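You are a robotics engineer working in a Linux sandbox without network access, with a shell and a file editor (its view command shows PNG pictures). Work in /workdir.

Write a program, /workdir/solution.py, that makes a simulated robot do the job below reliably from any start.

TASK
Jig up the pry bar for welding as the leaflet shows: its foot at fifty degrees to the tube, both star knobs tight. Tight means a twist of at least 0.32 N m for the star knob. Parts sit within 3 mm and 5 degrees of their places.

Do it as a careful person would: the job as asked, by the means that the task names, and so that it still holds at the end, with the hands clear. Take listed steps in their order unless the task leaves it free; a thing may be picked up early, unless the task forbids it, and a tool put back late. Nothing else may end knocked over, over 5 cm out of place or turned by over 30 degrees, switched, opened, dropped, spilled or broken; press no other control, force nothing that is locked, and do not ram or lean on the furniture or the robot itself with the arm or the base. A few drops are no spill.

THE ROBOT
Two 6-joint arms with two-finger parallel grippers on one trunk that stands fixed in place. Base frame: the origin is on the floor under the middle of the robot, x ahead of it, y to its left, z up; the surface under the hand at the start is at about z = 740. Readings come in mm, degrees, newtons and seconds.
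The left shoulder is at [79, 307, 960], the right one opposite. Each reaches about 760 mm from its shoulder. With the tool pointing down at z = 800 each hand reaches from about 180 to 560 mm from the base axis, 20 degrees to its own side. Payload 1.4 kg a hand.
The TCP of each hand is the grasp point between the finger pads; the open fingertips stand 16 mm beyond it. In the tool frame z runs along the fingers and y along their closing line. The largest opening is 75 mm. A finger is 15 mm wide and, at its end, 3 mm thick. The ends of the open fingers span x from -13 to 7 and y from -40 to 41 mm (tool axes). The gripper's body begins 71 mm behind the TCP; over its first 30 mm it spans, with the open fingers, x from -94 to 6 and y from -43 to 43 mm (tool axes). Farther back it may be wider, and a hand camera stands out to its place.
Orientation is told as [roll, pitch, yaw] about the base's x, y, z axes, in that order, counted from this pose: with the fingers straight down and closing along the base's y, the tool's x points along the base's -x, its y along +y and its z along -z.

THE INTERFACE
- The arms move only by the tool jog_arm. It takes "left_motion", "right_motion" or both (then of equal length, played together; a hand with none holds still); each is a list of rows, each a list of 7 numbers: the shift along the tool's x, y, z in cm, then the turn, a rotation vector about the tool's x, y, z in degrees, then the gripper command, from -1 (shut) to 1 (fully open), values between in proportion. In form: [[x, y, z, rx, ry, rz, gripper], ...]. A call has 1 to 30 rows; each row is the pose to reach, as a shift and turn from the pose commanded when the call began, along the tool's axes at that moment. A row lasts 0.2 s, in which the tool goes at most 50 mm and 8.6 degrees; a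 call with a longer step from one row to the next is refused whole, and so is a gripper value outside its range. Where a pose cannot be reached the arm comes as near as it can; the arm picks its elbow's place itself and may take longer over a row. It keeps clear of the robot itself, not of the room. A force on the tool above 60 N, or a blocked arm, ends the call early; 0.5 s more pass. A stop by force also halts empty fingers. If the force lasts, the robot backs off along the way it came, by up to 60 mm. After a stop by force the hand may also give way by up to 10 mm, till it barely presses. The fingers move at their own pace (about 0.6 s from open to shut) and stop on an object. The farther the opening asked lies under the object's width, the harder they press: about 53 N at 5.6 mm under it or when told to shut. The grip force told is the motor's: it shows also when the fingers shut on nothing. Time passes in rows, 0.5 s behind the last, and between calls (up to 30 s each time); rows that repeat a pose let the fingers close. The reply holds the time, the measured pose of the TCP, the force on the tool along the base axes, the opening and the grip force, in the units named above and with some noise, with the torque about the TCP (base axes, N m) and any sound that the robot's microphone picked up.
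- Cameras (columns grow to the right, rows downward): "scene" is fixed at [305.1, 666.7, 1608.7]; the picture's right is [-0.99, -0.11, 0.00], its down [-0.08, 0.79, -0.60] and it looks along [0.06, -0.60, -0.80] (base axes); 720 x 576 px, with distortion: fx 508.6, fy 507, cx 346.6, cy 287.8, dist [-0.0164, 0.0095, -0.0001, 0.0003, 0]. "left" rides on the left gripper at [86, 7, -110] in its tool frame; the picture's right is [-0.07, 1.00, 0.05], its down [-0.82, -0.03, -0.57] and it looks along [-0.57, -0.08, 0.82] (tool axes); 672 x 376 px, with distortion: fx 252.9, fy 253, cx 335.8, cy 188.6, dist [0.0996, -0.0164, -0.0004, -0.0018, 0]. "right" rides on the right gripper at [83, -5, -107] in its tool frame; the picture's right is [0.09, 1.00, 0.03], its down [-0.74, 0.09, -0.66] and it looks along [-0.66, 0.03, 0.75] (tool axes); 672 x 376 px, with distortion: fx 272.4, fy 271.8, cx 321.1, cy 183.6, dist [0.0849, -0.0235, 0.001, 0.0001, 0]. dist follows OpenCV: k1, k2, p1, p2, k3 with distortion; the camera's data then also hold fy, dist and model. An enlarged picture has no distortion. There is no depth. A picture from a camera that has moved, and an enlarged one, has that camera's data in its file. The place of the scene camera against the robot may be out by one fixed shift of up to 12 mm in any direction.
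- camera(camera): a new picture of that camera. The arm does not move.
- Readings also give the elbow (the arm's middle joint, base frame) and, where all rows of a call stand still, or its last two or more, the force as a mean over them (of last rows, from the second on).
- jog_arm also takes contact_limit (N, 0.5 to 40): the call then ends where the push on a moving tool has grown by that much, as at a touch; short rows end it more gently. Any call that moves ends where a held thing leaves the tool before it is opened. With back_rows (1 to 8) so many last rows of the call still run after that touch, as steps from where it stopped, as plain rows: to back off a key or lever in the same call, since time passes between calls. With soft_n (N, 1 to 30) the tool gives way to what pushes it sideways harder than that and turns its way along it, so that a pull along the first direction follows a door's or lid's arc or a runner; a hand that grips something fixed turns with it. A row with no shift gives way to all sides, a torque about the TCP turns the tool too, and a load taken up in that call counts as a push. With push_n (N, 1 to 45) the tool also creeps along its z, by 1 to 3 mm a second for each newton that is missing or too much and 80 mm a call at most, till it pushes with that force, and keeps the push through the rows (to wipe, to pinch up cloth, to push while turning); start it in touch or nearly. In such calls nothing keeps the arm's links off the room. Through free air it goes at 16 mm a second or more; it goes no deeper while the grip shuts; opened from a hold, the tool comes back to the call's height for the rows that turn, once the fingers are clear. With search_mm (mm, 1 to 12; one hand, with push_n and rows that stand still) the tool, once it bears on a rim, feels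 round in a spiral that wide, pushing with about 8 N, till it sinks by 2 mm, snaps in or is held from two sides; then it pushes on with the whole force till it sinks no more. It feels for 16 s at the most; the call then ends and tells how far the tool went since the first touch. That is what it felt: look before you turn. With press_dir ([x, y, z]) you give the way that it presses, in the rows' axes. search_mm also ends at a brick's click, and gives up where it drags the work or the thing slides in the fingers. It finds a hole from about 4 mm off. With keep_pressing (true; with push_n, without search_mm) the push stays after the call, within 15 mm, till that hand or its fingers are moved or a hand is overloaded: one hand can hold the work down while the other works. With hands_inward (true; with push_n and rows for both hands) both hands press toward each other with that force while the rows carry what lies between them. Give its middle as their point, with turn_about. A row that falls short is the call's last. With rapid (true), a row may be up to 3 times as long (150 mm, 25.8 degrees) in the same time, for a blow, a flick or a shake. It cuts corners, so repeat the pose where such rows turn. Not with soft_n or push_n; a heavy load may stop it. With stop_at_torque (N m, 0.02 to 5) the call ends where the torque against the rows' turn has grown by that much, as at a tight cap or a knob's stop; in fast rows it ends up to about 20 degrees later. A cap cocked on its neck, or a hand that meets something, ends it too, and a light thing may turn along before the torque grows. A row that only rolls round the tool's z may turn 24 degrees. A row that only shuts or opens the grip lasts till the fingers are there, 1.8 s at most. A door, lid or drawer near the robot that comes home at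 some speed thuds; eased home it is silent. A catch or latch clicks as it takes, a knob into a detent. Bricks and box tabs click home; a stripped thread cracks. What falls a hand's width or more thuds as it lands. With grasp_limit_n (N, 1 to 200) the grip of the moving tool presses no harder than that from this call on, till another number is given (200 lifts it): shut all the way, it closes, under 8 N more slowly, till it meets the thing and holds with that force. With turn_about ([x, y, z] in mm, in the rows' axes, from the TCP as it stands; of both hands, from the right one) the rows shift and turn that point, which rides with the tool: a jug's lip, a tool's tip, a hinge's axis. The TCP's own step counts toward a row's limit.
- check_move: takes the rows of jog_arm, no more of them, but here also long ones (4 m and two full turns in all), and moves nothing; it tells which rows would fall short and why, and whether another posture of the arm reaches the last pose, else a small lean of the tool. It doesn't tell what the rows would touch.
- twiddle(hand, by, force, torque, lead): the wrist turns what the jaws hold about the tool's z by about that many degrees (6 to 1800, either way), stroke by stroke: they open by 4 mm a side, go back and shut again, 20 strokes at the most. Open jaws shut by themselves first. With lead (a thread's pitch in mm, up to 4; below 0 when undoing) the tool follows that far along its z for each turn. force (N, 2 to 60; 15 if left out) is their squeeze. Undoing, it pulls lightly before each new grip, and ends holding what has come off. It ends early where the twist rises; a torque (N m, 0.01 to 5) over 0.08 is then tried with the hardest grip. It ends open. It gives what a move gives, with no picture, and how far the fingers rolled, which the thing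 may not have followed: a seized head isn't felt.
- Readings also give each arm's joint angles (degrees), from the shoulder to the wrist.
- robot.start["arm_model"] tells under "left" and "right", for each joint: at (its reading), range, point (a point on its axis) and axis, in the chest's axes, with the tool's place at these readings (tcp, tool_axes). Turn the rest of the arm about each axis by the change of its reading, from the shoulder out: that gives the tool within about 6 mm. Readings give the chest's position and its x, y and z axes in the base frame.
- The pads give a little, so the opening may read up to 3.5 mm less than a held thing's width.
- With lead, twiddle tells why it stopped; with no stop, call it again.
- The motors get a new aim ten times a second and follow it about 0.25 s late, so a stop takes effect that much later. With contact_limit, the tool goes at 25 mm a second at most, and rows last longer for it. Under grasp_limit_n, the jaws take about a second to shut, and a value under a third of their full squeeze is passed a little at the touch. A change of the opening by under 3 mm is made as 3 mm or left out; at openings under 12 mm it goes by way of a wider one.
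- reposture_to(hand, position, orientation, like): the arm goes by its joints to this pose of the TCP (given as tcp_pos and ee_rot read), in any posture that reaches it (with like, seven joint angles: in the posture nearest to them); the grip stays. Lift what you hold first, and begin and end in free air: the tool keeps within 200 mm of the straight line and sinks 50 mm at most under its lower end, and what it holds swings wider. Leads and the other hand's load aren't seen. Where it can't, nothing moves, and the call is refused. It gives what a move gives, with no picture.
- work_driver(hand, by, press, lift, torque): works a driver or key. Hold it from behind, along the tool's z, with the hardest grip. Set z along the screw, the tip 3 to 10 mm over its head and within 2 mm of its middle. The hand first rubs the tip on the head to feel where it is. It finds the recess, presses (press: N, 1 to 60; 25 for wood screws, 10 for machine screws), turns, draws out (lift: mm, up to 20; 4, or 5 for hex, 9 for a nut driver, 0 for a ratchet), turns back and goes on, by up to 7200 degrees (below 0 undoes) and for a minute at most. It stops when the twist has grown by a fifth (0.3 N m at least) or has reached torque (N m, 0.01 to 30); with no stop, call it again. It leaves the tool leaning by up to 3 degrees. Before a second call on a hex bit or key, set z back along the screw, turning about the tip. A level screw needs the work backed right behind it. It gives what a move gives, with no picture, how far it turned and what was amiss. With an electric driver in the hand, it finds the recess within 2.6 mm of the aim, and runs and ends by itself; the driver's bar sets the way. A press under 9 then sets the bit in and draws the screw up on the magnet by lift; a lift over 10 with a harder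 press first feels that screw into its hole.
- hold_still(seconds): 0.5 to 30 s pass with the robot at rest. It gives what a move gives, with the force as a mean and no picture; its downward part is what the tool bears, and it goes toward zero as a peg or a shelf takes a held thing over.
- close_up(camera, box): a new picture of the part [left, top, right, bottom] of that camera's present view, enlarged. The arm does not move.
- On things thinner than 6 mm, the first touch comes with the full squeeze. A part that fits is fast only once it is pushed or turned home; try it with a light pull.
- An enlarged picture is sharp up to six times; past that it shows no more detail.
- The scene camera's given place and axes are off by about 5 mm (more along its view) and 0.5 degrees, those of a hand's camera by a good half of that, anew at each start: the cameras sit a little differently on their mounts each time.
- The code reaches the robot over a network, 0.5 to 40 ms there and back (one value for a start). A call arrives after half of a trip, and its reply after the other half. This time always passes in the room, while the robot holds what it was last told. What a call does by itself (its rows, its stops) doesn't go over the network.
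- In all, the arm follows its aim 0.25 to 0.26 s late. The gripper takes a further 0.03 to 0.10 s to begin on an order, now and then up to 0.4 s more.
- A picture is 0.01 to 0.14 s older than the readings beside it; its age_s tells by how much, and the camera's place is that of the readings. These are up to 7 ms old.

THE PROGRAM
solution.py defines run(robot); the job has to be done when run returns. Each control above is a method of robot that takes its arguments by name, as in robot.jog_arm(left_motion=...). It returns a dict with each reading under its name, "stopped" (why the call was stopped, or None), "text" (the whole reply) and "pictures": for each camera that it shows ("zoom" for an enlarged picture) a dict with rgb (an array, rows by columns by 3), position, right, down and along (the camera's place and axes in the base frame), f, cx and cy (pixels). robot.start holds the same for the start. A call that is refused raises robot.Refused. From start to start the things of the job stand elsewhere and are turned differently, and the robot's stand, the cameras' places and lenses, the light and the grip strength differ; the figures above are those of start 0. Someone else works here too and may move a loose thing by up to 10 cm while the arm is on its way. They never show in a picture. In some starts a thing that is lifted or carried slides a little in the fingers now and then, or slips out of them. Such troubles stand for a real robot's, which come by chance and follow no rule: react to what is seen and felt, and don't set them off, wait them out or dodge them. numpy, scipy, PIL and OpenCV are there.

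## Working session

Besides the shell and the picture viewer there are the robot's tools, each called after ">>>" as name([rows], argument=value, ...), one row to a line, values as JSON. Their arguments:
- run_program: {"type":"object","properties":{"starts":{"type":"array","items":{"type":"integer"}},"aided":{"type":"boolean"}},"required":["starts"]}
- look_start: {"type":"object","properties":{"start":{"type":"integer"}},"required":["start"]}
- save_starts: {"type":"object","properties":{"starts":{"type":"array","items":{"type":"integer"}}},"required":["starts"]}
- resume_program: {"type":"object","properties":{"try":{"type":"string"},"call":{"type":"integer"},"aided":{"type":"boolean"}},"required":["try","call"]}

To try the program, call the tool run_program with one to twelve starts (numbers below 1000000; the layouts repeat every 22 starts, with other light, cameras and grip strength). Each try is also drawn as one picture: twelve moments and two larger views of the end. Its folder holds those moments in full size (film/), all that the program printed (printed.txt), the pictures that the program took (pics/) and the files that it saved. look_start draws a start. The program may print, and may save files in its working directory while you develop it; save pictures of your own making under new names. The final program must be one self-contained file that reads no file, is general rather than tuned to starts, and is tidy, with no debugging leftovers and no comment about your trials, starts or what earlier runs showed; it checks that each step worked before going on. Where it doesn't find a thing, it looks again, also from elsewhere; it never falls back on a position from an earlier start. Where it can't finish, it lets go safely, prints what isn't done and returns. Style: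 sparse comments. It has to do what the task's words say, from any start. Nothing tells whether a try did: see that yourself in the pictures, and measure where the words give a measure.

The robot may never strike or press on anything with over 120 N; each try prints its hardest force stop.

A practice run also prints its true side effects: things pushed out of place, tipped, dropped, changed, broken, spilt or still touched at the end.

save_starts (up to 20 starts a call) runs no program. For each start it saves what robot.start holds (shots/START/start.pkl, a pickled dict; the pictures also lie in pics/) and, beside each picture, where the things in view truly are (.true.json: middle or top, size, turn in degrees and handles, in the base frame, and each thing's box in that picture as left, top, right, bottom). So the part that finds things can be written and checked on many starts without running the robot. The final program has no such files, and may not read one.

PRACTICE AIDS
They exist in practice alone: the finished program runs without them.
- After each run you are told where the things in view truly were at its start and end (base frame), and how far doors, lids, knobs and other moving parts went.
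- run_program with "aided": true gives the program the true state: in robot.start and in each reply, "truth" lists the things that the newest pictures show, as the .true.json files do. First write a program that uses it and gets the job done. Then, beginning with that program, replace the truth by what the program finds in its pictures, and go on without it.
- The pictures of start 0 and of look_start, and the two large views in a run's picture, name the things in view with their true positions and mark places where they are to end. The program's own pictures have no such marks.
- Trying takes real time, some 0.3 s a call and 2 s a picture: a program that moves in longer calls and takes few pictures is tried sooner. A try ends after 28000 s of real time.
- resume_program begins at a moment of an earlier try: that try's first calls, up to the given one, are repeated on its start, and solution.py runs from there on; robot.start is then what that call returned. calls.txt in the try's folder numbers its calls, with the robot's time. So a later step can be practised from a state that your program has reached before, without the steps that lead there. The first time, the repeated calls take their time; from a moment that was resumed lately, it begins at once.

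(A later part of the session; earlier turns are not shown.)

```bash
cd /workdir; cat src/g_plan.py; cat /tmp/q8.py
```

```text
# ---------------------------------------------------------------- planning

ROUND = spin(np.arange(0, 360, 15.0))
# The poses of a part that cannot be told from the plain one.
SYMMETRY = {"pin": ROUND, "chill": ROUND, "saddle": ROUND[::12], "knob": ROUND[::4],
            "sleeve": np.vstack([ROUND, turned(ROUND, 180 * X, 17 * Z)])}
# How far each part goes down between first meeting the jig and sitting in its place.
DEPTH = {"chill": 12, "saddle": 12, "pin": 13, "block": 12, "tube": 17, "sleeve": 20, "foot": 35, "strap": 23, "knob": 6}
# The ways in which the jaws can close on a part, each with the spots to close on.
PINCHES = {
    "pin": [(Y, box([0], [0], (-7, 6, 16, 26))), (Z, [(0, 0, 9)])],
    "chill": [(Y, box([0], [0], (-6.5, 7.5, 11))), (Z, [(11, 0, 7)])],
    "saddle": [(X, [(0, 0, 8), (0, 19, 8), (0, 24, 20), (0, 0, -6.5)]), (Y, box((0, 7), [0], (7, 14, 21))),
               (Y, box((-6, 0, 6), [24], (21, 24.3)))],
    "block": [(rot(-3 * Z) @ Y, box((0, 13, 26, 40), [0], (7, 19))), (Z, box((0, 17, 34, 52), (-10, 10), [13]))],
    "tube": [(Y, box((-125, -94, -62, -36, -12), [0], [10])), (Z, box((-94, -62, -30), (-12, 12), [10]))],
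    "sleeve": [(Y, box([0], [0], (17, 28))), (Z, [(0, 0, 17)])],
    "foot": [(Y, box((16, 31), [-12], (5, 22, 39))), (rot(6.75 * Z) @ Y, box((52, 69), [-10], (5, 22, 39))),
             (Z, box((36, 52, 68), [-10], [22]))],
    "strap": [(X, box([0], (-30, -10, 10, 34), [40])), (X, box([0], [36], (8, 24))), (Y, [(0, 36, 14)]),
              (Z, box([0], (-35, -14, 14), [40])), *[(rot(a * Y) @ X, box([0], (-8, 8), [40])) for a in (-24, 24)]],
    "knob": [(Y, [(0, 0, 15)]), (X, [(0, 0, 15)]), (Z, [(13, 0, 15)])],
}
PAD = np.array([(x, 0, TIP - z) for z in np.r_[1:27:2, 29:66:4] for x in np.arange(5, -6.5 - 0.9 * z, -2 - 3 * (z > 27))])
PLAY, EDGE_GRIP_COST = 8.0, 7.0
# Where no grip can be reached, the jaws may close askew by these turns.
SKEWS = np.vstack([at_height(circle(angle, 8))[:, [0, 2, 1]] for angle in (12, 22, 32)])
# The foot goes in tip first and drawn back, where its taper leaves room; it then pushes the tube home and slides on.
TIP_FIRST = pose([(-28, -3.8, 38), (-8, 0.2, 36), (2.5, -0.8, 36)], rot(8 * Y))

Hold = collections.namedtuple("Hold", "cost grip width pose")
Route = collections.namedtuple("Route", "cost legs pose", defaults=[None])


def symmetry(kind, scale):
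    poses = SYMMETRY.get(kind, ROUND[:1])
    return pose(poses[:, :3, 3] * scale, poses[:, :3, :3])


def pinches(kind, shape, scale, hand_points):
    """The sound grips on a part: what speaks against each, the tool's pose in the part's frame, and the width."""
    rows, weight = [], shape.filling[0].mean(0)
    turns = (rot(np.outer(np.arange(0, 360, 15), Y))[:, None] @ rot([0 * Z, 180 * Z])).reshape(-1, 3, 3)
    depths = pose(np.outer(np.array([2.5, 6, 11]) - TIP, Z))
    for way, spots in PINCHES[kind]:
        for spot in np.multiply(spots, scale):
            on_axis = len(SYMMETRY.get(kind, ())) > 1 and norm(spot[:2]) == 0
            R = rot(align(Y, way) * (way[1] < 1)) @ turns[::1 + on_axis]
            grips = (pose(spot, R)[:, None] @ depths).reshape(-1, 4, 4)
            solids = shape.body.solids[:2] if kind == "saddle" and spot @ way > 20 else shape.body.solids
            first, last = Body(solids).span(apply(grips, PAD), way)
            low, high = first.min(1, keepdims=True), last.max(1, keepdims=True)
            touch = (first < low + 1.2) & (last > high - 1.2) & (PAD[:, 2] > -12)
            if kind in ("pin", "chill", "sleeve") and way[2] == 0:
                touch &= np.abs(apply(grips, PAD)[..., 0]) < 1.5
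            count = touch.sum(1, keepdims=True) + 1e-6
            middle = touch @ PAD / count
            spread = (norm(PAD - middle[:, None]) * touch).sum(1) / count[:, 0] + 1e-6
            lever = norm(np.cross(apply(grips, middle[:, None])[:, 0] - weight, way))
            grips = shifted(grips, (low + high) / 2 * way)
            cost = (5 + WEIGHT.get(kind, 0.8) * lever / 12) / spread + {0: 0, 1: 1.5}.get(way[2], EDGE_GRIP_COST)
            sound = (spread > 1.5) & (high - low < OPEN - PLAY)[:, 0]
            sound &= (shape.body.distance(apply(grips, hand_points)) > 0.07 * norm(hand_points)).all(1)
            sound &= shape.body.distance(apply(grips, finger_points((high - low + PLAY)[:, None])), 3).min(1) > 2.4
            rows += zip(cost[sound], grips[sound], (high - low)[sound, 0])
    return [np.array(column) for column in zip(*rows)]


def jaw_span(shape, grips):
    """How far a part reaches to either side between the fingers."""
    x, y, z = np.moveaxis(apply(np.float32(inv(grips)), shape.skin), -1, 0)
    between = (z < TIP + 1.5) & (x < 7.5) & (x > -8.5 - 0.9 * (TIP - z))
    return np.where(between, y, 99).min(-1), np.where(between, y, -99).max(-1)


def slack(arm, tools, widths, obstacles, floor=-np.inf):
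    """How much more room than it wants the hand has at each of these poses."""
    shut, wider = (np.float32(np.vstack([finger_points(width), PALM_SKIN, arm.fitting_points])) for width in (0, 1))
    widths, wanted = np.float32(np.broadcast_to(widths, len(tools))), 0.035 * norm(shut - TIP * Z)
    spare = np.full(len(tools), 8.0)
    for step in (9, 1):
        hopeful = np.flatnonzero(spare > -3)
        for i in np.array_split(hopeful, len(hopeful) // (300 * step) + 1):
            points = apply(np.float32(tools[i]), shut[::step] + np.multiply.outer(widths[i], (wider - shut)[::step]))
            spare[i] = (np.minimum(obstacles.distance(points, 14), points[..., 2] - floor) - wanted[::step]).min(1)
    return spare


def shortfall(value, enough, unit_size, least):
    return np.where(value < least, np.inf, (np.maximum(enough - value, 0) / unit_size) ** 2)


def backed(tool, distance):
    return tool @ pose(-distance * Z)


def cheapest(costs, groups):
    """The index of the lowest finite cost of each group, in the order of their costs."""
    order = np.argsort(costs)[:np.isfinite(costs).sum()]
    return order[np.sort(np.unique(groups[order], return_index=True)[1])]


def varied(holds, count):
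    """The best holds that differ from each other."""
    holds = sorted((hold for hold in holds if hold.cost < np.inf), key=COST)
    grips = np.reshape([hold.grip for hold in holds], (-1, 4, 4))
    return [holds[i] for i in distinct((grips[:, :3] * (25, 0, 30, 1)).reshape(-1, 12), count, 9.5)]


COST = operator.attrgetter("cost")


class Planner:
    """Chooses the grips by which a part gets from where it is to its place, from hand to hand if need be."""

    def __init__(self, room, kind):
        self.room, self.kind, self.shape = room, kind, room.shapes[kind]
        hand_points = np.vstack([PALM_SKIN] + [arm.housing for arm in room.arms])
        self.costs, self.grips, self.widths = pinches(kind, self.shape, room.plate.scale, hand_points)
        self.symmetry, self.plain_costs = symmetry(kind, room.plate.scale), self.costs

    def refresh(self):
        self.costs = self.plain_costs

    def tire_of(self, grip):
        """Makes a grip and its like dearer, so that a repeated attempt comes to use another."""
        distance, angle = gap(self.grips, (self.symmetry @ grip)[:, None])
        self.costs = self.costs + (distance + angle < 20).any(0)

    def rate(self, arm, tools, widths, obstacles, placing, leeway=0.0, via=()):
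        """What speaks against each of these tool poses."""
        costs = np.full(len(tools), np.inf)
        i = np.flatnonzero((tools[:, 2, 2] < 0.1) & (inverse(arm.base, tools)[1] > -15))
        if not len(i):
            return costs
        tools, openings = tools[i], widths[i] + PLAY
        passed = [shifted(tools, (DEPTH[self.kind] + 12) * Z), backed(tools, 35)] + [each[i] for each in via]
        q, margin = arm.joints(np.array([tools] + passed), 3)
        q, margin = q[:3], np.minimum(margin[0], margin.min(0) + 2)
        elevation = unit((tools @ arm.given_mount - tools)[:, :3, 3])[:, 2]
        cost = (angle_between(tools[:, :3, 2], -Z) / 50) ** 2 + shortfall(margin, 7, 5, 0.5 - leeway)
        cost += shortfall(elevation, 0.55, 0.3 if placing else 0.5, -0.2)
        sight_lines = np.multiply.outer(np.linspace(0.3, 1, 8), arm.given_mount[:3, 3] - np.outer((0, 70), Z)).reshape(-1, 3)
        cost += shortfall(self.room.trunk.distance(apply(tools, sight_lines)).min(1), 15, 8, -np.inf)
        k = np.flatnonzero(cost < np.inf)
        cost[k] += shortfall(slack(arm, tools[k], openings[k], obstacles, self.room.bench), 3.5, 2.5, -0.5 - leeway / 2)
        k = np.flatnonzero(cost < np.inf)
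        for k in np.array_split(k, len(k) // 300 + 1)[:len(k)]:
            gaps = self.room.clearance(arm, q[:, k], obstacles + self.room.parked(arm.partner), hand=False)
            cost[k] += shortfall(gaps.reshape(3, -1).min(0), 30, 14, 3 - leeway)
            cost[k] += shortfall(slack(arm, backed(tools[k], 20), openings[k], obstacles), 2, 2.5, -1 - leeway / 2)
        costs[i] = cost
        return costs

    def holds(self, arm, poses, obstacles, placing, held=None, via=()):
        """The holds that an arm can have on the part at any of these poses: with any grip, or with the one it has."""
        costs, grips, widths = (np.array([value]) for value in held[:3]) if held else (self.costs, self.grips, self.widths)
        s, g = np.indices((len(poses), len(grips))).reshape(2, -1)
        leeway = 3.0 * bool(held)
        cost = costs[g] + self.rate(arm, shifted(poses, leeway * Z)[s] @ grips[g], widths[g], obstacles, placing, leeway,
                                    [poses[s] @ T @ grips[g] for T in via])
        return [Hold(cost[k], grips[g[k]], widths[g[k]], poses[s[k]]) for k in cheapest(cost, g * 4 + s % 4)]

    def skew_holds(self, arm, part, obstacles):
        """Holds in which the jaws close askew on a lying part, with the poses into which they may turn it."""
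        poses = (part.T @ self.symmetry)[::1 + (len(self.symmetry) > 6)]
        s, g, k = np.indices((len(poses), len(self.grips), len(SKEWS))).reshape(3, -1)
        tools = poses[s] @ self.grips[g] @ turned(np.eye(4), SKEWS, (TIP - 6) * Z)[k]
        i = np.flatnonzero((tools[:, 2, 2] < -0.3) & (inverse(arm.base, tools)[1] > -15) & (self.costs[g] < 5))
        i = i[arm.joints(tools[i], 2)[1] > 0] if len(i) else i
        i = self.room.rng.permutation(i)[:4000]
        low, high = jaw_span(part.shape, inv(part.T) @ tools[i])
        tools, widths, g = tools[i] @ pose(np.outer(low + high, Y / 2)), high - low, g[i]
        cost = self.costs[g] + 2 + norm(SKEWS[k[i]]) / 6
        cost[(widths > OPEN - PLAY) | (widths < self.widths[g] - 1)] = np.inf
        i = np.flatnonzero(cost < np.inf)
        cost[i] += self.rate(arm, tools[i], widths[i], obstacles + part.body, False)
        return [Hold(cost[k], self.grips[g[k]], widths[k], tools[k] @ inv(self.grips[g[k]])) for k in cheapest(cost, g)]

    def partners(self, arm, hold, others):
        """What it costs to join a hold with each of the other hand's, and that hand's grip in doing so."""
        taker = arm.partner
        grips = self.symmetry[:, None] @ np.array([other.grip for other in others])
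        widths = np.array([other.width for other in others]) + PLAY
        local = inv(hold.grip) @ grips
        s, g = np.nonzero(local[..., 2, 2] < 0.6)
        cost = np.full(grips.shape[:2], np.inf)
        cost[s, g] = 4 + shortfall(slack(taker, local[s, g], widths[g], jaws(hold.width + 3) + arm.fittings), 6, 2.5, 0.5)
        return cost.min(0), grips[cost.argmin(0), np.arange(len(others))]

    def meeting(self, arm, grip, other_grip):
        """A pose in the air, low over the work, at which both hands can have these grips on the part."""
        room, hands = self.room, ((arm, grip), (arm.partner, other_grip))
        spots = room.rng.uniform((300, -150, room.bench + 90), (540, 200, room.bench + 280), (12000, 3))
        R = Rotation.from_quat(room.rng.normal(size=(len(spots), 4))).as_matrix()
        poses = pose(spots - R @ self.shape.centre, R)
        for hand, held in hands:
            poses = poses[inverse(hand.base, poses @ held)[1] > 4]
        if not len(poses):
            return None
        q, margin = zip(*[hand.joints(np.array([poses @ held, backed(poses @ held, 60)]), 2) for hand, held in hands])
        centres = apply(poses, [self.shape.centre])[:, 0]
        cost = shortfall(np.min(margin, (0, 1)), 18, 8, 3) + centres[:, 2] / 60 + norm(centres - room.plate.centre) / 100
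        cost += sum(np.maximum((poses @ held)[:, 2, 2], 0) for _, held in hands)
        cost += shortfall(90 - np.abs(q)[..., 4].max((0, 1)), 40, 12, 8)
        obstacles = room.standing() + room.trunk
        for i in np.argsort(cost)[:min(80, np.isfinite(cost).sum())]:
            if obstacles.distance(apply(poses[i], self.shape.skin)).min() > 30 and all(
                    room.clearance(hand, q[k][:, i], obstacles).min() > 25
                    and room.clearance(hand, q[k][:, i], hand.partner.body(q[1 - k][0, i]), hand=False).min() > 20
                    for k, (hand, _) in enumerate(hands)):
                return poses[i]
        return None

    def extended(self, route, others):
        """The routes that go on from this one by handing the part over."""
        arm, hold = route.legs[-1]
        costs, grips = self.partners(arm, hold, others) if others else ((), ())
        return [Route(route.cost + cost + other.cost, route.legs + [(arm.partner, other._replace(grip=grip))])
                for cost, grip, other in zip(costs, grips, others) if cost < np.inf]

    def routes(self, starts, ends):
        """Chains of holds that lead from a starting hold to a final one, the cheapest first."""
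        found, chains = [], []
        for arm, holds in starts.items():
            final = {hold.grip.tobytes(): hold for hold in ends[arm][::-1]}
            found += [Route(hold.cost + end.cost, [(arm, hold)], end.pose)
                      for hold in holds if (end := final.get(hold.grip.tobytes()))]
            chains += [Route(hold.cost, [(arm, hold)]) for hold in varied(holds, 14)]
        finals = {arm: varied(holds, 40) for arm, holds in ends.items()}
        free = varied(map(Hold, self.costs, self.grips, self.widths, self.grips), 120)
        for _ in range(3):
            bound = min([chain.cost for chain in chains], default=np.inf) + 5
            yield from sorted((route for route in found if route.cost < bound), key=COST)[:6]
            found = [route for route in found if route.cost >= bound]
            found += [route for chain in chains for route in self.extended(chain, finals[chain.legs[-1][0].partner])]
            yield from sorted((route for route in found if route.cost < bound + 6), key=COST)[:6]
            found = [route for route in found if route.cost >= bound + 6]
            longer = {id(route.legs[-1][1].pose): route for route in sorted(
                (route for chain in chains for route in self.extended(chain, free)), key=COST, reverse=True)}
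            chains = sorted(longer.values(), key=COST)[:30]
        yield from sorted((route for route in found if route.cost < np.inf), key=COST)[:20]

    def route(self, starts, ends):
        """The cheapest route whose handovers can be reached, with the pose to which the part goes first."""
        for route in self.routes(starts, ends):
            meetings = [self.meeting(arm, a.grip, b.grip) for (arm, a), (_, b) in zip(route.legs, route.legs[1:])]
            if all(meeting is not None for meeting in meetings):
                return route._replace(pose=meetings[0]) if meetings else route
        return None
exec(open('/workdir/dev/off.py').read())
np.set_printoptions(precision=1,suppress=True,linewidth=170)
N=int(sorted(glob.glob('/workdir/runs/039_start93/cp/*.pkl'))[-1][-8:-4])
job=cp('039',N,'93'); R=job.room
for place in [p for step in STEPS for p in step][:-1]:
    if place not in job.filled:
        p=[p for p in job.loose_parts() if p.kind==place.kind][0]; p.T=job.goals(place)[0]; job.accept(p,place)
knob=job.loose_parts()[0]; pl=job.planners['knob']
ob=R.standing(knob)+R.trunk
import time
for name,Rk in (('flat',np.eye(3)),('upside',rot(180*X)),('upside',rot(17*Z)@rot(180*X)),('edge-x',rot(90*Y)),('edge-x2',rot(-90*Y)),('edge-y',rot(90*X))):
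    for x,y in ((-85,20),(50,60)):
        T=pose(R=R.plate.T[:3,:3]@Rk); c=R.plate.at((x,y))[:3,3]
        T[:3,3]=c-T[:3,:3]@knob.shape.centre; T[2,3]+=c[2]-apply(T,knob.shape.corners)[:,2].min(); knob.T=T
        t=time.time(); r=job.plan(knob,job.goals(KNOBS[1]))
        print(name,x,y,r and ('%.1f'%r.cost,[(a.side,h.grip[:3,2].round(1).tolist(),h.grip[:3,1].round(1).tolist()) for a,h in r.legs]),'%.1fs'%(time.time()-t))
```

```bash
cd /workdir; cat src/h_hands.py
```

```text
# ---------------------------------------------------------------- handling

THREAD_PITCH, SNUG_TORQUE, FINAL_TORQUE, PROOF_TORQUE = 1.25, 0.25, 0.7, 0.5
SLIDING = ("tube", "foot")
# How far, in mm and degrees, a part may be off when it has been set into its place, and when it surely lies on its seat.
SET_IN, LYING = (np.diag(np.power(spread, -2.0)) for spread in ((3, 3, 0.6, 3, 3, 4), (3, 3, 0.05, 0.3, 0.3, 2)))


def longest_run(flags):
    runs = [list(run) for flag, run in itertools.groupby(range(len(flags)), flags.__getitem__) if flag]
    return max(runs, key=len, default=[])


def levelled(part, goal):
    """The part's pose with the height and the tilt of the goal."""
    T = turned(part.T, align(part.T[:3, 2], goal[:3, 2]), part.centre)
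    return shifted(T, (goal - T)[2, 3] * Z)


class Hands:
    """Takes parts up, hands them over and sets them in, guided by the cameras."""

    def __init__(self, room):
        self.room = room
        self.studs = Shape([prism(circle(4, 16, spot), 0, STUD_TOP) for spot in STUDS], scale=room.plate.scale)

    def pictures(self, cameras, thing, border):
        views = [self.room.picture_of(camera, apply(thing.T, thing.shape.corners), border) for camera in cameras]
        return [view for view in views if view]

    def locate(self, part, views, spread, scene_slack):
        """Finds a part near where it is thought to be."""
        room, cover = self.room, self.room.standing(part)
        slacks = [0 if view.arm else scene_slack for view in views]

        def fit_from(T, reaches):
            return Fit([Thing(part.kind, part.shape, T)], views, cover, spread, reaches, slacks, scene_slack / 250)

        fits = [fit_from(part.T, reaches) for reaches in ((2, 1, 0.7), (5, 3, 1.5, 0.7))]
        if part.kind in SLIDING:
            fits += [fit_from(part.T @ pose(step * X), (2, 1, 0.7)) for step in (-6, -3, 3, 6)]
        if max(fit.support for fit in fits) < 0.75:
            gallery = Gallery(part.kind, part.shape, part.centre, views, cover)
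            steps = room.rng.multivariate_normal(np.zeros(6), np.linalg.inv(information(spread)), 3000) * 2
            tried = shifted(turned(part.T, steps[:, 3:], part.centre), steps[:, :3])
            better, _ = climb(gallery.score, tried, [(12, 40, 1.2, 2), (3, 60, 0.6, 1)], room.rng, part.shape)
            fits += [fit_from(T, (3, 1.5, 0.7)) for T in better]
        poses = np.array([fit.T for fit in fits])
        steps = np.c_[apply(poses, [part.shape.centre])[:, 0] - part.centre, rotvec(poses @ inv(part.T))]
        surprise = np.log1p((steps @ information(spread) * steps).sum(1))
        fit = fits[np.argmax([fit.support for fit in fits] - 0.04 * surprise)]
        near = [bool(view.arm) for view in views]
        if fit.support < 0.42 or fit.found[near].sum() < 0.42 * fit.expected[near].sum() - 5:
            raise Lost(part)
        unseen_turn = rotvec(inv(part.T) @ fit.T)[2] * (part.kind in ("pin", "chill", "sleeve"))
        part.T = fit.T @ spin(-unseen_turn)
        return fit

    def look_at(self, part, arm, spread, scene_slack=2.0):
        return self.locate(part, self.pictures([arm, None], part, 18), spread, scene_slack)

    def inspect(self, arm, scene_slack=2.0, doubt=(3, 0.7, 3, 3, 8, 3)):
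        """Finds how the part sits in the fingers."""
        part, axes = arm.load, np.kron(np.eye(2), arm.tool[:3, :3])
        part.T = arm.tool @ arm.grip
        firm, slid = (axes * np.power(spread, -2.0) @ axes.T for spread in (doubt, np.add(doubt, (5, 0.3, 5, 2, 32, 2))))
        try:
            self.look_at(part, arm, firm, scene_slack)
        except Lost:
            self.locate(part, self.pictures([arm, None], part, 45), slid, scene_slack)
        arm.grip = inv(arm.tool) @ part.T

    def jig(self):
        return [self.room.plate, Thing("studs", self.studs, self.room.plate.T)] + self.room.seated

    def sight_jig(self, arm):
        """Corrects the arm's model, for this place only, by what its camera sees of the jig."""
        marks, views = self.jig(), self.pictures([arm], self.room.plate, 8)
        lever, centre = np.eye(6), np.mean([mark.centre for mark in marks], 0)
        lever[:3, 3:] = np.radians(np.cross(np.eye(3), arm.tool[:3, 3] - centre)).T
        spread, cover = lever.T @ information((3, 0.7)) @ lever, self.room.standing() + arm.cargo()
        fits = [Fit(marks, views, cover, spread, reaches) for reaches in ((2, 1, 0.7), (6, 3, 1.5, 0.7))]
        if max(map(SUPPORT, fits)) < 0.55:
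            fits.append(Fit(marks, views, cover, spread, (16, 10, 6, 3, 1.5, 0.7)))
        fit = max(fits, key=SUPPORT)
        if fit.support < 0.45 or fit.found[0] < 100:
            return None
        arm.fix = inv(fit.motion) @ arm.fix
        return fit

    def follow_jig(self):
        """Looks whether the plate has slid on the bench; returns the scene camera's picture of it."""
        marks, views = self.jig(), self.pictures([None], self.room.plate, 10)
        fit = max((Fit(marks, views, self.room.standing(), FLAT, reaches)
                   for reaches in ((2, 1), (8, 4, 2, 1), (25, 15, 8, 4, 2, 1))), key=SUPPORT)
        corners = apply(marks[0].T, marks[0].shape.corners)
        if fit.support > 0.45 and fit.found[0] > 250 and norm(apply(fit.motion, corners) - corners).max() > 1:
            for mark in marks:
                mark.T = fit.motion @ mark.T
        return views

    def go_near(self, arm, tool, way, distance):
        """Travels to a pose that lies as much of this distance short of the given one as the arm can reach."""
        q, margin = arm.joints(shifted(tool, np.outer(np.linspace(distance, 0, 8), way)))
        self.room.travel(arm, q[np.minimum(margin, 2).argmax()])

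    def withdraw(self, arm, opening):
        arm.open(opening)
        arm.line(backed(arm.tool, 45))

    def grasp(self, arm, part, grip, width, obstacles, give=0.0):
        """Brings the open jaws round the part, looking again on the way, and shuts them."""
        tool, plays, distances = part.T @ grip, np.arange(PLAY, 50, 2), np.arange(16, 46, 3)
        spare = np.array([obstacles.distance(apply(tool, finger_points(width + play))).min() for play in plays])
        opening = width + max(plays[np.cumprod(spare > min(spare[0] - 1, 0)).sum() - 1] / 2 + 1, PLAY)
        pads = apply(grip @ pose(np.outer(distances, -Z)), PAD)
        standoff = distances[np.minimum(part.shape.body.distance(pads).min(1), 4).argmax()]
        arm.open(opening)
        self.go_near(arm, backed(tool, standoff + 12), -tool[:3, 2], 35)
        for distance in (standoff, 0):
            self.look_at(part, arm, (4, 3) if distance else (1.5, 1))
            shift, turn = gap(part.T @ grip, tool)
            if shift > 10 or turn > 8:
                raise Trouble(f"the {part.kind} lies otherwise than it seemed")
            if not distance and abs((inv(part.T @ grip) @ arm.tool)[1, 3]) > (opening - width) / 4:
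                arm.reach(backed(part.T @ grip, standoff), 1.5)
            arm.reach(backed(part.T @ grip, distance), 3 if distance else 1.2)
        if gap(arm.tool, part.T @ grip)[0] > 4.5:
            self.withdraw(arm, opening)
            raise Trouble(f"something keeps the fingers from the {part.kind}")
        arm.open(0)
        if not width - give - 7 < arm.width < width + 5:
            self.withdraw(arm, max(opening, arm.width + PLAY))
            raise Trouble(f"the jaws missed the {part.kind}")
        arm.load, arm.grip = part, inv(arm.tool) @ part.T
        arm.grip[1, 3] = inv(grip)[1, 3]

    def pick(self, arm, part, hold, lift):
        grip, squares = inv(part.T) @ hold.pose @ hold.grip, symmetry(part.kind, self.room.plate.scale) @ hold.grip
        skews = gap(squares, grip)[1]
        grips = blend(squares[skews.argmin()], grip, np.linspace(0, 1, 7))
        low, high = jaw_span(part.shape, grips)
        self.room.park(arm.partner)
        self.grasp(arm, part, grip, hold.width, self.room.standing(part) + self.room.trunk, np.ptp(high - low))
        arm.reach(shifted(arm.tool, lift * Z), 10)
        if skews.min() > 3:
            # The opening tells how far the jaws have turned the part square to them.
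            best = np.abs(high - low - arm.width).argmin()
            arm.grip = shifted(inv(grips[best]), -(low + high)[best] / 2 * Y)
            self.inspect(arm, doubt=(4, 2, 4, 10, 10, 10))
        self.inspect(arm)

    def drag(self, arm, part):
        """Slides a part that no grip can reach into the open and nearer, with the fingertips on its top."""
        obstacles, skin = self.room.standing(part), apply(part.T, part.shape.skin)
        beside = Body(itertools.compress(obstacles.solids, obstacles.high[:, 2] > skin[:, 2].min() + 4))
        home = (arm.base - part.centre) * (1, 1, 0)
        pulls = np.multiply.outer(np.arange(10, 80, 10), ROUND[:, :3, 0])
        free = beside.distance(skin + pulls[:, :, None], 16).min(-1)
        gain = 4 * free + pulls @ unit(home) * (norm(home) > 600) - 0.4 * norm(pulls)
        pull = pulls.reshape(-1, 3)[np.where((free > 1).cumprod(0), gain, -np.inf).argmax()]
        top = skin[skin[:, 2] > skin[:, 2].max() - 2]
        spot = top[np.exp(-norm(top[:, None] - top) / 10).sum(1).argmax()]
        leans = rot(np.outer(np.arange(100, 180, 3), np.cross(unit(home), Z)))
        tools = backed(pose(spot, leans)[:, None] @ ROUND, TIP).reshape(-1, 4, 4)
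        tools[:, 2, 3] += spot[2] - apply(tools, finger_points(0))[..., 2].min(1)
        ends = np.array([tools, shifted(tools, pull)])
        spare = np.min([*arm.joints(ends)[1]] + [slack(arm, end, 0, obstacles, self.room.bench) for end in ends], 0)
        if spare.max() < -2 or free[0].max() <= 1:
            raise Trouble(f"the {part.kind} is out of reach")
        touch = shifted(tools[(np.minimum(spare, 3) - 3 * tools[:, 2, 2]).argmax()], -part.centre)
        self.room.park(arm.partner)
        arm.open(0)
        self.go_near(arm, shifted(touch, part.centre + 25 * Z), Z, 10)
        self.look_at(part, arm, (4, 3))
        arm.reach(shifted(touch, part.centre + 5 * Z), 1.5)
        pressed = arm.upward_force + 6 + 3 * WEIGHT.get(part.kind, 0)
        for step in range(10):
            if step < 4 or arm.upward_force < pressed:
                arm.send(arm.displaced(-3 * Z))
        arm.send(arm.rows([arm.displaced(pull + 4 * unit(pull))], 8))
        part.T = shifted(part.T, pull)
        arm.line(shifted(arm.tool, 35 * Z))
        arm.open(OPEN)

    def let_go(self, arm):
        arm.unload()
        self.withdraw(arm, arm.width + PLAY + 1.5)

    def hand_over(self, giver, grip, width, meeting):
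        room, part = self.room, giver.load
        taker = giver.partner
        posture = giver.joints(meeting @ inv(giver.grip))[0]
        if room.clearance(giver, posture, taker.body())[0] < 35:
            room.park(taker)
        room.travel(giver, posture)
        giver.reach(meeting @ inv(giver.grip), 6)
        self.inspect(giver)
        if gap(part.T @ grip, meeting @ grip)[1] > 10:
            raise Trouble(f"the {part.kind} has turned in the fingers")
        self.grasp(taker, part, grip, width, giver.body())
        self.let_go(giver)
        self.inspect(taker)

    def steer(self, arm, goal, share=1.0, turning=True):
        """Moves the load by a share of what it is off a pose."""
        part = arm.load
        part.T = arm.tool @ arm.grip
        arm.shift(share * (apply(goal, part.shape.centre) - part.centre), turning * rotvec(goal @ inv(part.T)), part.centre)

    def aim(self, arm, goal, depth):
        """Brings the load down to just over a pose, looking after each step."""
        for attempt, height in enumerate(depth + np.r_[9, 6.5, 5, 4, 4, 4, 4]):
            sighted = self.sight_jig(arm)
            if attempt < 2:
                self.inspect(arm, 0.3 if sighted else 2.0)
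                if arm.joints(goal @ inv(arm.grip))[1] < -8:
                    raise Trouble(f"the {arm.load.kind} has turned in the fingers")
            off = apply(arm.tool @ arm.grip - goal, arm.load.shape.corners)
            if attempt and norm(off[:, :2]).mean() < 0.4 + 0.12 * attempt and off[:, 2].mean() < height + 5:
                break
            self.steer(arm, shifted(goal, height * Z), 0.65 if attempt > 1 else 1, attempt < 3)

    def lower(self, arm, goal, beyond=1.5, wiggles=0):
        """Lowers the load to a pose, wiggling it where it sticks; returns how high over the pose it stays."""
        def strain():
            return np.array([(arm.tool - arm.tool_at(arm.aim))[2, 3], arm.upward_force])

        shape, free = arm.load.shape, strain()
        turn, stuck_at = rotvec(goal @ inv(arm.tool @ arm.grip)), []
        for _ in range(36):
            centre, (lag, push) = apply(arm.tool @ arm.grip, shape.centre), strain() - free
            off = centre - apply(goal, shape.centre)
            if (lag < 3 or lag < 7 and push < 6) and off[2] - lag > -beyond:
                sideways = np.clip(0.6 * (norm(off[:2]) - 0.6), 0, 0.7) * unit(off * (1, 1, 0))
                step = min(3.5, off[2] - lag + beyond + 0.5)
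                share = step / max(off[2] - 3, step)
                arm.shift(-sideways - step * Z, share * turn, centre)
                turn = (1 - share) * turn
            elif off[2] > 1.8 and sum(height < off[2] + 3 for height in stuck_at) < wiggles:
                stuck_at.append(off[2])
                self.wiggle(arm, centre, lag + 1.5)
            else:
                break
        return off[2]

    def wiggle(self, arm, centre, relief):
        """Takes the pressure off a load that sticks, and jiggles it while the pressure returns."""
        shifts, turns = self.room.rng.uniform(-1, 1, (2, 20, 3)) * (np.arange(20) < 18)[:, None]
        shifts = np.c_[1.8 * shifts[:, :2], np.interp(range(20), (2, 14), (relief, 0))]
        arm.send(arm.displaced(shifts, turns * min(88 / arm.load.shape.radius, 2.2), centre))

    def slide_in(self, arm, way, goal):
        """Moves the foot on along its way, lets its heel down past the stop pin, and sets it level."""
        for waypoint in way:
            self.sight_jig(arm)
            self.steer(arm, waypoint)
            self.steer(arm, waypoint, 0.65, False)
        height = 14 + self.lower(arm, shifted(way[-1], -14 * Z), 0)
        return height if height > 18 else self.lower(arm, goal @ pose(TIP_FIRST[-1, :3, 3] * (1, 1, 0)), wiggles=2)

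    def release_height(self, arm, goal, most):
        """How far over a pose the load has to be let go for the fingertips to stay off the jig."""
        heights = np.arange(0, most, 0.5)
        fingers = apply(shifted(goal @ inv(arm.grip), np.outer(heights, Z)), finger_points(arm.width))
        return heights[(self.room.standing().distance(fingers, 1).min(1) - heights / 3).argmax()]

    def seat(self, arm, goal):
        """Sets the load into its place; where it does not go in, tries a little nearer and farther."""
        part = arm.load
        way = goal @ TIP_FIRST if part.kind == "foot" else goal[None]
        depth = (12 if part.kind == "foot" else DEPTH[part.kind]) * self.room.plate.scale
        self.room.park(arm.partner)
        self.go_near(arm, shifted(way[0] @ inv(arm.grip), (depth + 12) * Z), Z, 10)
        doubtful = goal[:3, 1] if part.kind == "foot" else unit((goal[:3, 3] - self.room.camera(arm).eye) * (1, 1, 0))
        for attempt, offset in enumerate(np.outer((0, -1.5, 1.5, -3, 3), doubtful)):
            entry, *onward = shifted(way, offset)
            self.aim(arm, entry, depth)
            rest = self.release_height(arm, entry, depth / 2)
            height = self.lower(arm, shifted(entry, rest * Z), 0 if onward or rest else 1.5, 2)
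            if onward and height < 5:
                height = self.slide_in(arm, onward, shifted(goal, offset))
            astray = norm(apply(arm.tool @ arm.grip - goal, part.shape.centre)[:2] - offset[:2] / 2)
            if height < min(3.5, depth * (0.35 + 0.04 * attempt)) and (astray < 4.5 or part.kind in SLIDING):
                return
            hanging = arm.tool_at(arm.aim + arm.droop(arm.q)) @ arm.grip
            arm.shift((apply(entry - hanging, part.shape.centre)[2] + depth + 10) * Z)
        raise Trouble(f"the {part.kind} does not go into its place")

    def push(self, arm, way, distance):
        """Creeps on with a light force; tells whether the tool has got that far."""
        start = arm.tool
        for steps in range(1, int(distance) + 9):
            arm.shift(way)
            progress = (arm.tool - start)[:3, 3] @ way
            if progress > distance:
                break
        arm.shift(-0.6 * (steps - progress) * way)
        return progress > distance

    def true_up(self, arm, goal):
        """Lets the load stand, and pushes it lengthwise on its seat until it lies just short of its stop pin."""
        part, opening, held_up_from = arm.unload(), arm.width + PLAY + 1.5, None
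        try:
            for attempt in range(4):
                arm.open(opening)
                part.T = levelled(part, goal)
                self.look_at(part, arm, LYING, 0.3 if self.sight_jig(arm) else 2.0)
                miss = apply(part.T - goal, part.shape.centre) @ goal[:3, 0] + 0.3
                way, distance = -np.sign(miss) * goal[:3, 0], abs(miss)
                if distance < 0.8 + 0.2 * attempt:
                    break
                if held_up_from is not None:
                    arm.reach(shifted(held_up_from, -min(distance + 1, 5) * way), 1.2)
                arm.open(0)
                start = arm.tool
                held_up_from = None if self.push(arm, way, distance) else start
                part.T = shifted(part.T, (arm.tool - start)[:3, 3] @ way * way)
        finally:
            self.withdraw(arm, opening)

    def set_down(self, arm, goal):
        self.room.park(arm.partner)
        self.go_near(arm, shifted(goal @ inv(arm.grip), 15 * Z), Z, 10)
        self.lower(arm, goal, 10)
        self.let_go(arm)

    def turning_arc(self, knob, seat):
        """The arm, and its longest run of tool poses, by which a knob can be turned clockwise."""
        room, options = self.room, []
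        obstacles = room.standing(knob) + room.trunk
        for arm, lean in itertools.product(room.arms, (15, 30, 40, 46)):
            grip = pose(14 * Z, rot((180 - lean) * Y)) @ pose((6 - TIP) * Z)
            ring = seat @ spin(np.arange(360, 0, -8.0)) @ grip
            q, margin = arm.joints(np.array([ring, shifted(ring, 12 * Z), backed(ring, 35)]))
            free = (margin.min(0) > 2) & (slack(arm, ring, 50, obstacles) > 0)
            free &= room.clearance(arm, q[0], obstacles + room.parked(arm.partner), hand=False) > 15
            run = np.int32(longest_run(np.tile(free, 2)))
            run = run[max(len(run) - 24, 0) // 2:][:24] % len(ring)
            options.append((len(run) - lean / 6 if len(run) > 2 else -99, arm, ring[run]))
        return max(options, key=operator.itemgetter(0))[1:]

    def screw(self, knob, seat):
        """Turns a knob down its stud, stroke by stroke, until it takes the final twist."""
        arm, arc = self.turning_arc(knob, seat)
        if len(arc) < 3:
            raise Trouble("no hand can turn the knob")
        self.room.park(arm.partner)
        height, opening = np.clip((inv(seat) @ knob.T)[2, 3], 0, 8), 38 * self.room.plate.scale + 12
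        entry, lead = shifted(arc[len(arc) // 2], height * Z), THREAD_PITCH * 8 * (len(arc) - 1) / 360
        self.go_near(arm, backed(entry, 27), -entry[:3, 2], 15)
        arm.open(opening)
        try:
            for distance in (15, 0):
                self.sight_jig(arm)
                arm.reach(backed(entry, distance), 1.5)
            arm.send(arm.joints(shifted(arc[len(arc) // 2::-1], height * Z))[0])
            for _ in range(int((height + 2.5) / lead) + 2):
                heights = np.maximum(height - np.linspace(0, lead, len(arc)), 0)
                q, height = arm.joints(shifted(arc, np.outer(heights, Z)))[0], heights[-1]
                if self.stroke(arm, q, seat[:3, 3]):
                    return arm
                arm.open(opening)
                arm.send(q[norm(q - arm.aim).argmin()::-1])
            raise Trouble("the knob does not get tight")
        finally:
            self.withdraw(arm, opening)

    def stroke(self, arm, q, axis):
        """Grips the knob and turns it through these postures; tells whether it has become tight."""
        arm.open(0)
        if arm.width < 28:
            raise Trouble("the jaws missed the knob")
        if not arm.send(q[1:], stop_at_torque=SNUG_TORQUE):
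            return False
        rest = q[norm(q - arm.q).argmin() + 1:]
        if not len(rest) or not arm.send(arm.rows(rest[:10], turn=3.2), stop_at_torque=FINAL_TORQUE):
            return False
        arm.shift(0 * Z, -7 * Z, axis)
        torque = arm.reply[arm.side + "_ft_torque"][2]
        arm.send(arm.q)
        return torque > PROOF_TORQUE
```

```bash
cd /workdir; cat src/i_job.py; grep -n "knob" src/b_shapes.py src/c_vision.py src/f_search.py
```

```text
# ----------------------------------------------------------------- the job

Place = collections.namedtuple("Place", "kind spot height yaw", defaults=(0, 0))
KNOB_SEAT, KNOB_START = 45, 52
SUPPORTS = [Place("chill", CHILL_HOLE)] + [Place("saddle", hole) for hole in SADDLE_HOLES]
PINS, BLOCK = [Place("pin", hole) for hole in PIN_HOLES], Place("block", BLOCK_HOLES[0])
TUBE, SLEEVE, FOOT = Place("tube", CHILL_HOLE, 15), Place("sleeve", CHILL_HOLE, 15), Place("foot", (86.6, -74.4), 0, 50)
STRAPS, KNOBS = [Place("strap", stud) for stud in STUDS], [Place("knob", stud, KNOB_START) for stud in STUDS]
STEPS = [SUPPORTS, PINS, [BLOCK], [TUBE], [SLEEVE], [FOOT], STRAPS, KNOBS]
HELD_DOWN_BY = {**dict.fromkeys(SUPPORTS, [TUBE]), TUBE: STRAPS, **{strap: [knob] for strap, knob in zip(STRAPS, KNOBS)}}
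PRESSED_BY = dict(zip(PINS, (TUBE, FOOT, FOOT)))
TOLERANCE, SURE = np.array([3.0, 5.0]), 0.7
# The sleeve goes along with the tube, so that mainly its height tells whether it sits.
SLEEVE_WEIGHTS = np.array([0.4, 0.4, 1])
SETBACKS = (Trouble, ValueError, IndexError, cv2.error)


class Job:
    def __init__(self, robot):
        self.room = Room(robot)
        self.filled, self.tight, self.awkward = {}, set(), collections.Counter()
        self.hands, self.planners, self.sure = None, {}, SURE

    def get_ready(self):
        room = self.room
        if not room.plate:
            room.find_plate()
        room.rescale(np.mean(room.learn_arms()))
        self.set_up()
        self.take_stock()

    def set_up(self):
        self.hands = Hands(self.room)
        self.planners = {kind: Planner(self.room, kind) for kind in KIT}

    def holder(self):
        return next((arm for arm in self.room.arms if arm.load), None)

    def loose_parts(self):
        return [part for part in self.room.parts if part not in self.room.seated]

    def recheck(self, parts, views):
        """Keeps those of the parts that the pictures still show."""
        room = self.room
        for part in parts:
            again = match(room, part.kind, part.shape, part.T[None], views, room.standing(part))
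            part.T = again.T
            if again.merit < self.sure - 0.08:
                room.parts.remove(part)

    def search_bench(self):
        """Looks over the whole bench for the boards and the parts; returns guesses for those still missing."""
        room = self.room
        views = room.survey(AREA, room.likely_spots(300), 8, (220, 340))
        del room.fixtures[2:]
        board = Search(room, views).board([jig_board_shape(room.plate.scale)], 0.45)
        room.recalibrate(views, [room.plate] + [board] * bool(board))
        Search(room, views).board([bar_board_shape(stretch) for stretch in (0.95, 1, 1.06)], 0.34)
        self.recheck(self.loose_parts(), views)
        return Search(room, views).parts(self.sure)

    def take_stock(self):
        for guess in sorted(self.search_bench(), key=MERIT, reverse=True):
            if guess.merit > 0.35 and guess.kind in missing_kinds(self.room):
                self.look_round(guess.centre, 30 + guess.shape.radius / 2)

    def look_round(self, centre, radius):
        """Looks closely at a patch of the bench, for the parts that are missing."""
        views, area = self.room.survey_patch(centre, radius, 3 + (radius > 100))
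        self.recheck([part for part in self.loose_parts() if norm((part.centre - centre)[:2]) < radius], views)
        Search(self.room, views, area).parts(self.sure - 0.02)

    def goals(self, place):
        goal = self.room.plate.at(*place[1:])
        if place == SLEEVE and TUBE in self.filled:
            goal[:2, 3] = self.filled[TUBE].T[:2, 3]
        return goal @ (ROUND if place.kind == "knob" else self.planners[place.kind].symmetry)

    def misfit(self, part, place):
        """How far a part is from its place, in mm and degrees."""
        goals, weights = self.goals(place), SLEEVE_WEIGHTS if part.kind == "sleeve" else 1
        distance = norm((apply(goals, [part.shape.centre]) - part.centre) * weights)
        angle = angle_between(goals[:, :3, 2], part.T[:3, 2]) if len(goals) > 2 else gap(goals, part.T)[1]
        return distance.min(), angle.min()

    def roughly_in(self, place):
        return [part for part in self.room.parts if part.kind == place.kind and self.misfit(part, place)[0] < 12]

    def covered(self, place):
        return any(other in self.filled for other in HELD_DOWN_BY.get(place, ()))

    def sits(self, part, place):
        """Asks for a margin as long as the part can still be set anew."""
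        return np.max(self.misfit(part, place) / TOLERANCE) < (1 if self.covered(place) else 0.75)

    def verify(self, part, place, arm=None):
        """Measures whether a part sits in its place: from where the arm is, and in doubt from more sides."""
        room, hands = self.room, self.hands
        with contextlib.suppress(Lost):
            if arm and hands.look_at(part, arm, SET_IN, 0.3 if hands.sight_jig(arm) else 2) and self.sits(part, place):
                return True
        spots = apply(part.T, part.shape.filling[0][:20])
        room.clear_view(spots)
        hands.follow_jig()
        views, arm = hands.pictures([None], part, 20), room.nearest_arm(part.centre)
        for _ in room.tour(arm, spots, 3, (150, 260), room.bench + 85, np.tile(0.3 * np.eye(3), (len(spots), 1, 1))):
            if hands.sight_jig(arm):
                views += hands.pictures([arm], part, 20)
        hands.locate(part, views, (4, 10), 0.3)
        return self.sits(part, place)

    def accept(self, part, place):
        """Counts a part as seated, and from now on as a landmark of the jig."""
        goals = self.goals(place)
        goal = goals[gap(goals, part.T)[1].argmin()]
        part.T = levelled(part, goal)
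        if part.kind in ("chill", "saddle", "pin", "block", "knob"):
            part.T[:3, 3] = goal[:3, 3]
        self.filled[place] = part
        self.room.seated = list(self.filled.values())

    def vacate(self, place):
        self.filled.pop(place, None)
        self.tight.discard(place)
        self.room.seated = list(self.filled.values())

    def plan(self, part, goals):
        """The best way to bring a part to one of these poses, or None."""
        room, planner, holder = self.room, self.planners[part.kind], self.holder()
        obstacles = room.standing(part) + room.trunk
        via = TIP_FIRST[::2] if part.kind == "foot" else ()
        ends = {arm: planner.holds(arm, goals, obstacles, True, None, via) for arm in room.arms}
        if holder:
            held = Hold(0.0, inv(holder.grip), holder.width + 1, part.T)
            ends[holder] += planner.holds(holder, goals, obstacles, True, held, via)
            return planner.route({holder: [held]}, ends)
        starts = {arm: planner.holds(arm, part.T @ planner.symmetry, obstacles, False) for arm in room.arms}
        route = planner.route(starts, ends)
        if route and route.legs[0][1].cost < 9:
            return route
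        return planner.route({arm: starts[arm] + planner.skew_holds(arm, part, obstacles) for arm in room.arms}, ends)

    def take(self, part, goals, route):
        """Gets the part into a hand that can bring it to one of the goals; returns that hand and that goal."""
        if not self.holder():
            arm, hold = route.legs[0]
            self.planners[part.kind].tire_of(hold.grip)
            self.hands.pick(arm, part, hold, DEPTH[part.kind] + 15)
        for _ in range(6):
            route = self.plan(part, goals)
            if not route:
                break
            if len(route.legs) == 1:
                return self.holder(), route.pose
            _, hold = route.legs[1]
            self.planners[part.kind].tire_of(hold.grip)
            self.hands.hand_over(self.holder(), hold.grip, hold.width, route.pose)
        self.put_aside()
        raise Trouble(f"the {part.kind} cannot be brought to its place as it is held")

    def resting_places(self, part, rests, boards):
        """Poses in which the part lies by itself on one of the boards."""
        room, poses = self.room, [np.zeros((0, 4, 4))]
        R = rot(room.rng.uniform(0, 360, (400, 1)) * Z) @ np.array(rests)[room.rng.integers(len(rests), size=400), :3, :3]
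        for board in boards:
            spots = apply(board.T, at_height(room.rng.uniform((-130, -75), (130, 75), (len(R), 2))))
            tried = pose(spots - R @ part.shape.centre, R)
            tried[:, 2, 3] = board.body.high[0, 2] - (R[:, 2] @ part.shape.corners.T).min(1)
            others = room.standing(part, board) + Body(board.body.solids[1:])
            poses.append(tried[others.distance(apply(tried, part.shape.skin[::3])).min(1) > 15][:60])
        return np.concatenate(poses)

    def put_aside(self):
        """Lays down what a hand holds: on a firm face if the grip allows, else as it is held."""
        room, arm = self.room, self.holder()
        part, obstacles = arm.load, room.standing() + room.trunk
        held = Hold(0.0, inv(arm.grip), arm.width + 1, part.T)
        firm, shaky = ([T for T, tilt in part.shape.rests if tilt > least] for least in (12, 0))
        hanging = [pose(R=rot(angle * Y)) @ arm.grip for angle in (180, 160)]
        for rests, boards in itertools.product((firm, shaky, hanging), (room.fixtures[2:], [room.plate])):
            holds = self.planners[part.kind].holds(arm, self.resting_places(part, rests, boards), obstacles, True, held)
            if holds:
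                return self.hands.set_down(arm, holds[0].pose)
        raise Trouble(f"there is no place to lay the {part.kind} down")

    def loosen(self, part):
        """Deals with a part for which no way is found: looks at it more closely, and then slides it elsewhere."""
        self.awkward[part] += 1
        if self.awkward[part] % 4 == 0:
            return self.take_stock()
        if self.awkward[part] % 4 > 1:
            self.hands.drag(self.room.nearest_arm(part.centre), part)
        self.look_round(part.centre, 70 + part.shape.radius / 2)

    def bring(self, part, place, route):
        """Takes a part to its place and lets it go; returns the arm that did so."""
        hands, sliding = self.hands, part.kind in SLIDING
        if sliding and not self.holder() and (part in self.roughly_in(place) or self.covered(place)):
            (arm, hold), goal = route.legs[0], self.goals(place)[0]
            hands.pick(arm, part, hold, 0)
            if not self.covered(place):
                hands.aim(arm, goal, 0)
                hands.lower(arm, goal, wiggles=2)
        else:
            arm, goal = self.take(part, self.goals(place), route)
            hands.seat(arm, goal @ pose(1.5 * X * (part.kind == "tube")))
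        hands.true_up(arm, goal) if sliding else hands.let_go(arm)
        return arm

    def candidates(self, places):
        """Pairs of a part and one of these places that is meant for it, and in which none of the other parts lies."""
        holder, kinds = self.holder(), {place.kind for place in places}
        parts = [part for part in self.loose_parts() if part.kind in kinds]
        for part, place in itertools.product([holder.load] if holder else parts, places):
            others = sum((other.body for other in parts if other is not part), Body())
            if part.kind == place.kind and others.distance(apply(self.goals(place)[0], part.shape.skin)).min() > 1:
                yield part, place

    def fit_one(self, places):
        """Fills one of these places."""
        pairs = list(self.candidates(places))
        options = [(route, part, place) for part, place in pairs if (route := self.plan(part, self.goals(place)))]
        if not options:
            self.sure = max(self.sure - 0.03 * (not pairs), 0.58)
            self.put_aside() if self.holder() else self.loosen(pairs[0][0]) if pairs else self.take_stock()
            raise Trouble(f"no {places[0].kind} " + ("can be brought to its place" if pairs else "is to be seen"))
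        route, part, place = min(options, key=lambda option: option[0].cost)
        try:
            arm = self.bring(part, place, route)
        except Lost:
            # A part that slips out at the last moment may have dropped right in.
            if self.holder() or part not in self.roughly_in(place):
                raise
            arm = None
        if not self.verify(part, place, arm):
            raise Trouble("the {} sits {:.1f} mm and {:.1f} degrees off".format(part.kind, *self.misfit(part, place)))
        self.accept(part, place)
        self.planners[part.kind].refresh()
        self.sure = SURE

    def tighten(self, place):
        knob, seat = self.filled[place], place._replace(height=KNOB_SEAT)
        self.room.seated.remove(knob)
        try:
            arm = self.hands.screw(knob, self.goals(seat)[0])
            self.hands.look_at(knob, arm, np.diag([1, 1, 0.05, 1, 1, 0.003]))
            if not self.verify(knob, seat, arm):
                raise Trouble("the knob binds before it is down on its strap")
            self.accept(knob, seat)
            self.filled[place] = self.filled.pop(seat)
            self.tight.add(place)
        finally:
            self.room.seated = list(self.filled.values())

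    def review(self):
        """Looks whether all that was seated still sits in its place."""
        room, views = self.room, self.hands.follow_jig()
        for place, part in list(self.filled.items()):
            fit = max((Fit([part], views, room.standing(part), FLAT, reaches) for reaches in ((2, 1), (8, 4, 2, 1))),
                      key=SUPPORT)
            seen = Thing(part.kind, part.shape, fit.T)
            if part.kind != "knob" and fit.expected.sum() > 0.4 * part.shape.aspects[3].mean():
                if fit.support < 0.35 or norm(seen.centre - part.centre) > (1.8 if self.sits(seen, place) else 0.9):
                    self.vacate(place)
                    if any(self.verify(part, place) for _ in range(3 if self.covered(place) else 1)):
                        self.accept(part, place)

    def relieve_pins(self):
        """Where a stop pin leans in its hole, has the part that presses on it set anew instead."""
        for place, pressing in PRESSED_BY.items():
            if place not in self.filled and self.roughly_in(place) and self.roughly_in(pressing):
                self.accept(self.roughly_in(place)[0], place)
                self.vacate(pressing)

    def recover(self, trouble, count):
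        lost = isinstance(trouble, Lost) and trouble.part in self.loose_parts()
        if self.holder() and (lost or count % 3 == 0):
            self.put_aside()
        if lost:
            self.room.parts.remove(trouble.part)
            self.look_round(trouble.part.centre, 100 + trouble.part.shape.radius / 2)

    def advance(self):
        """Does the next thing that the leaflet asks for; tells whether there was one."""
        if not self.hands:
            self.get_ready()
        if not self.holder():
            self.review()
            self.relieve_pins()
        for step in STEPS:
            places = [place for place in step if place not in self.filled]
            if any(self.covered(place) and (place != TUBE or self.tight) for place in places):
                return False
            if places:
                self.fit_one(places)
                return True
        for place in KNOBS:
            if place not in self.tight:
                self.tighten(place)
                return True
        return False

    def work(self):
        pending, attempts = [], collections.Counter()
        while max(attempts.values(), default=0) < 12:
            stage = len(self.filled) + len(self.tight)
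            attempts[stage] += 1
            try:
                if pending:
                    self.recover(*pending.pop())
                if not self.advance():
                    return
            except (*SETBACKS, self.room.robot.Refused) as trouble:
                print(f"Setback: {trouble}.")
                pending = [(trouble.with_traceback(None), attempts[stage])]

    def leave(self):
        """Empties the hands and takes them clear of the work."""
        for _ in range(3):
            with contextlib.suppress(Trouble):
                if self.holder():
                    self.put_aside()
        for arm in list(self.room.berths) * 2:
            with contextlib.suppress(Trouble):
                self.room.park(arm)

    def undone(self):
        empty = [f"a {place.kind} is not in its place" for step in STEPS for place in step if place not in self.filled]
        return empty + ["a knob is not tight" for place in KNOBS if place not in self.tight]


def run(robot):
    job = Job(robot)
    job.work()
    job.leave()
    print("Not done: " + "; ".join(job.undone()) + "." if job.undone() else "The pry bar is jigged up.")
src/b_shapes.py:286:        "knob": Shape(star, [prism(circle(9.65, 24), 0, 8)], bore(4.35, 0, 20.75), scale, smooth=0.3),
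src/c_vision.py:257:    "knob": blackish,
src/f_search.py:77:KIT = {"block": 1, "strap": 2, "saddle": 2, "pin": 3, "tube": 1, "knob": 2, "chill": 1, "foot": 1, "sleeve": 1}
```

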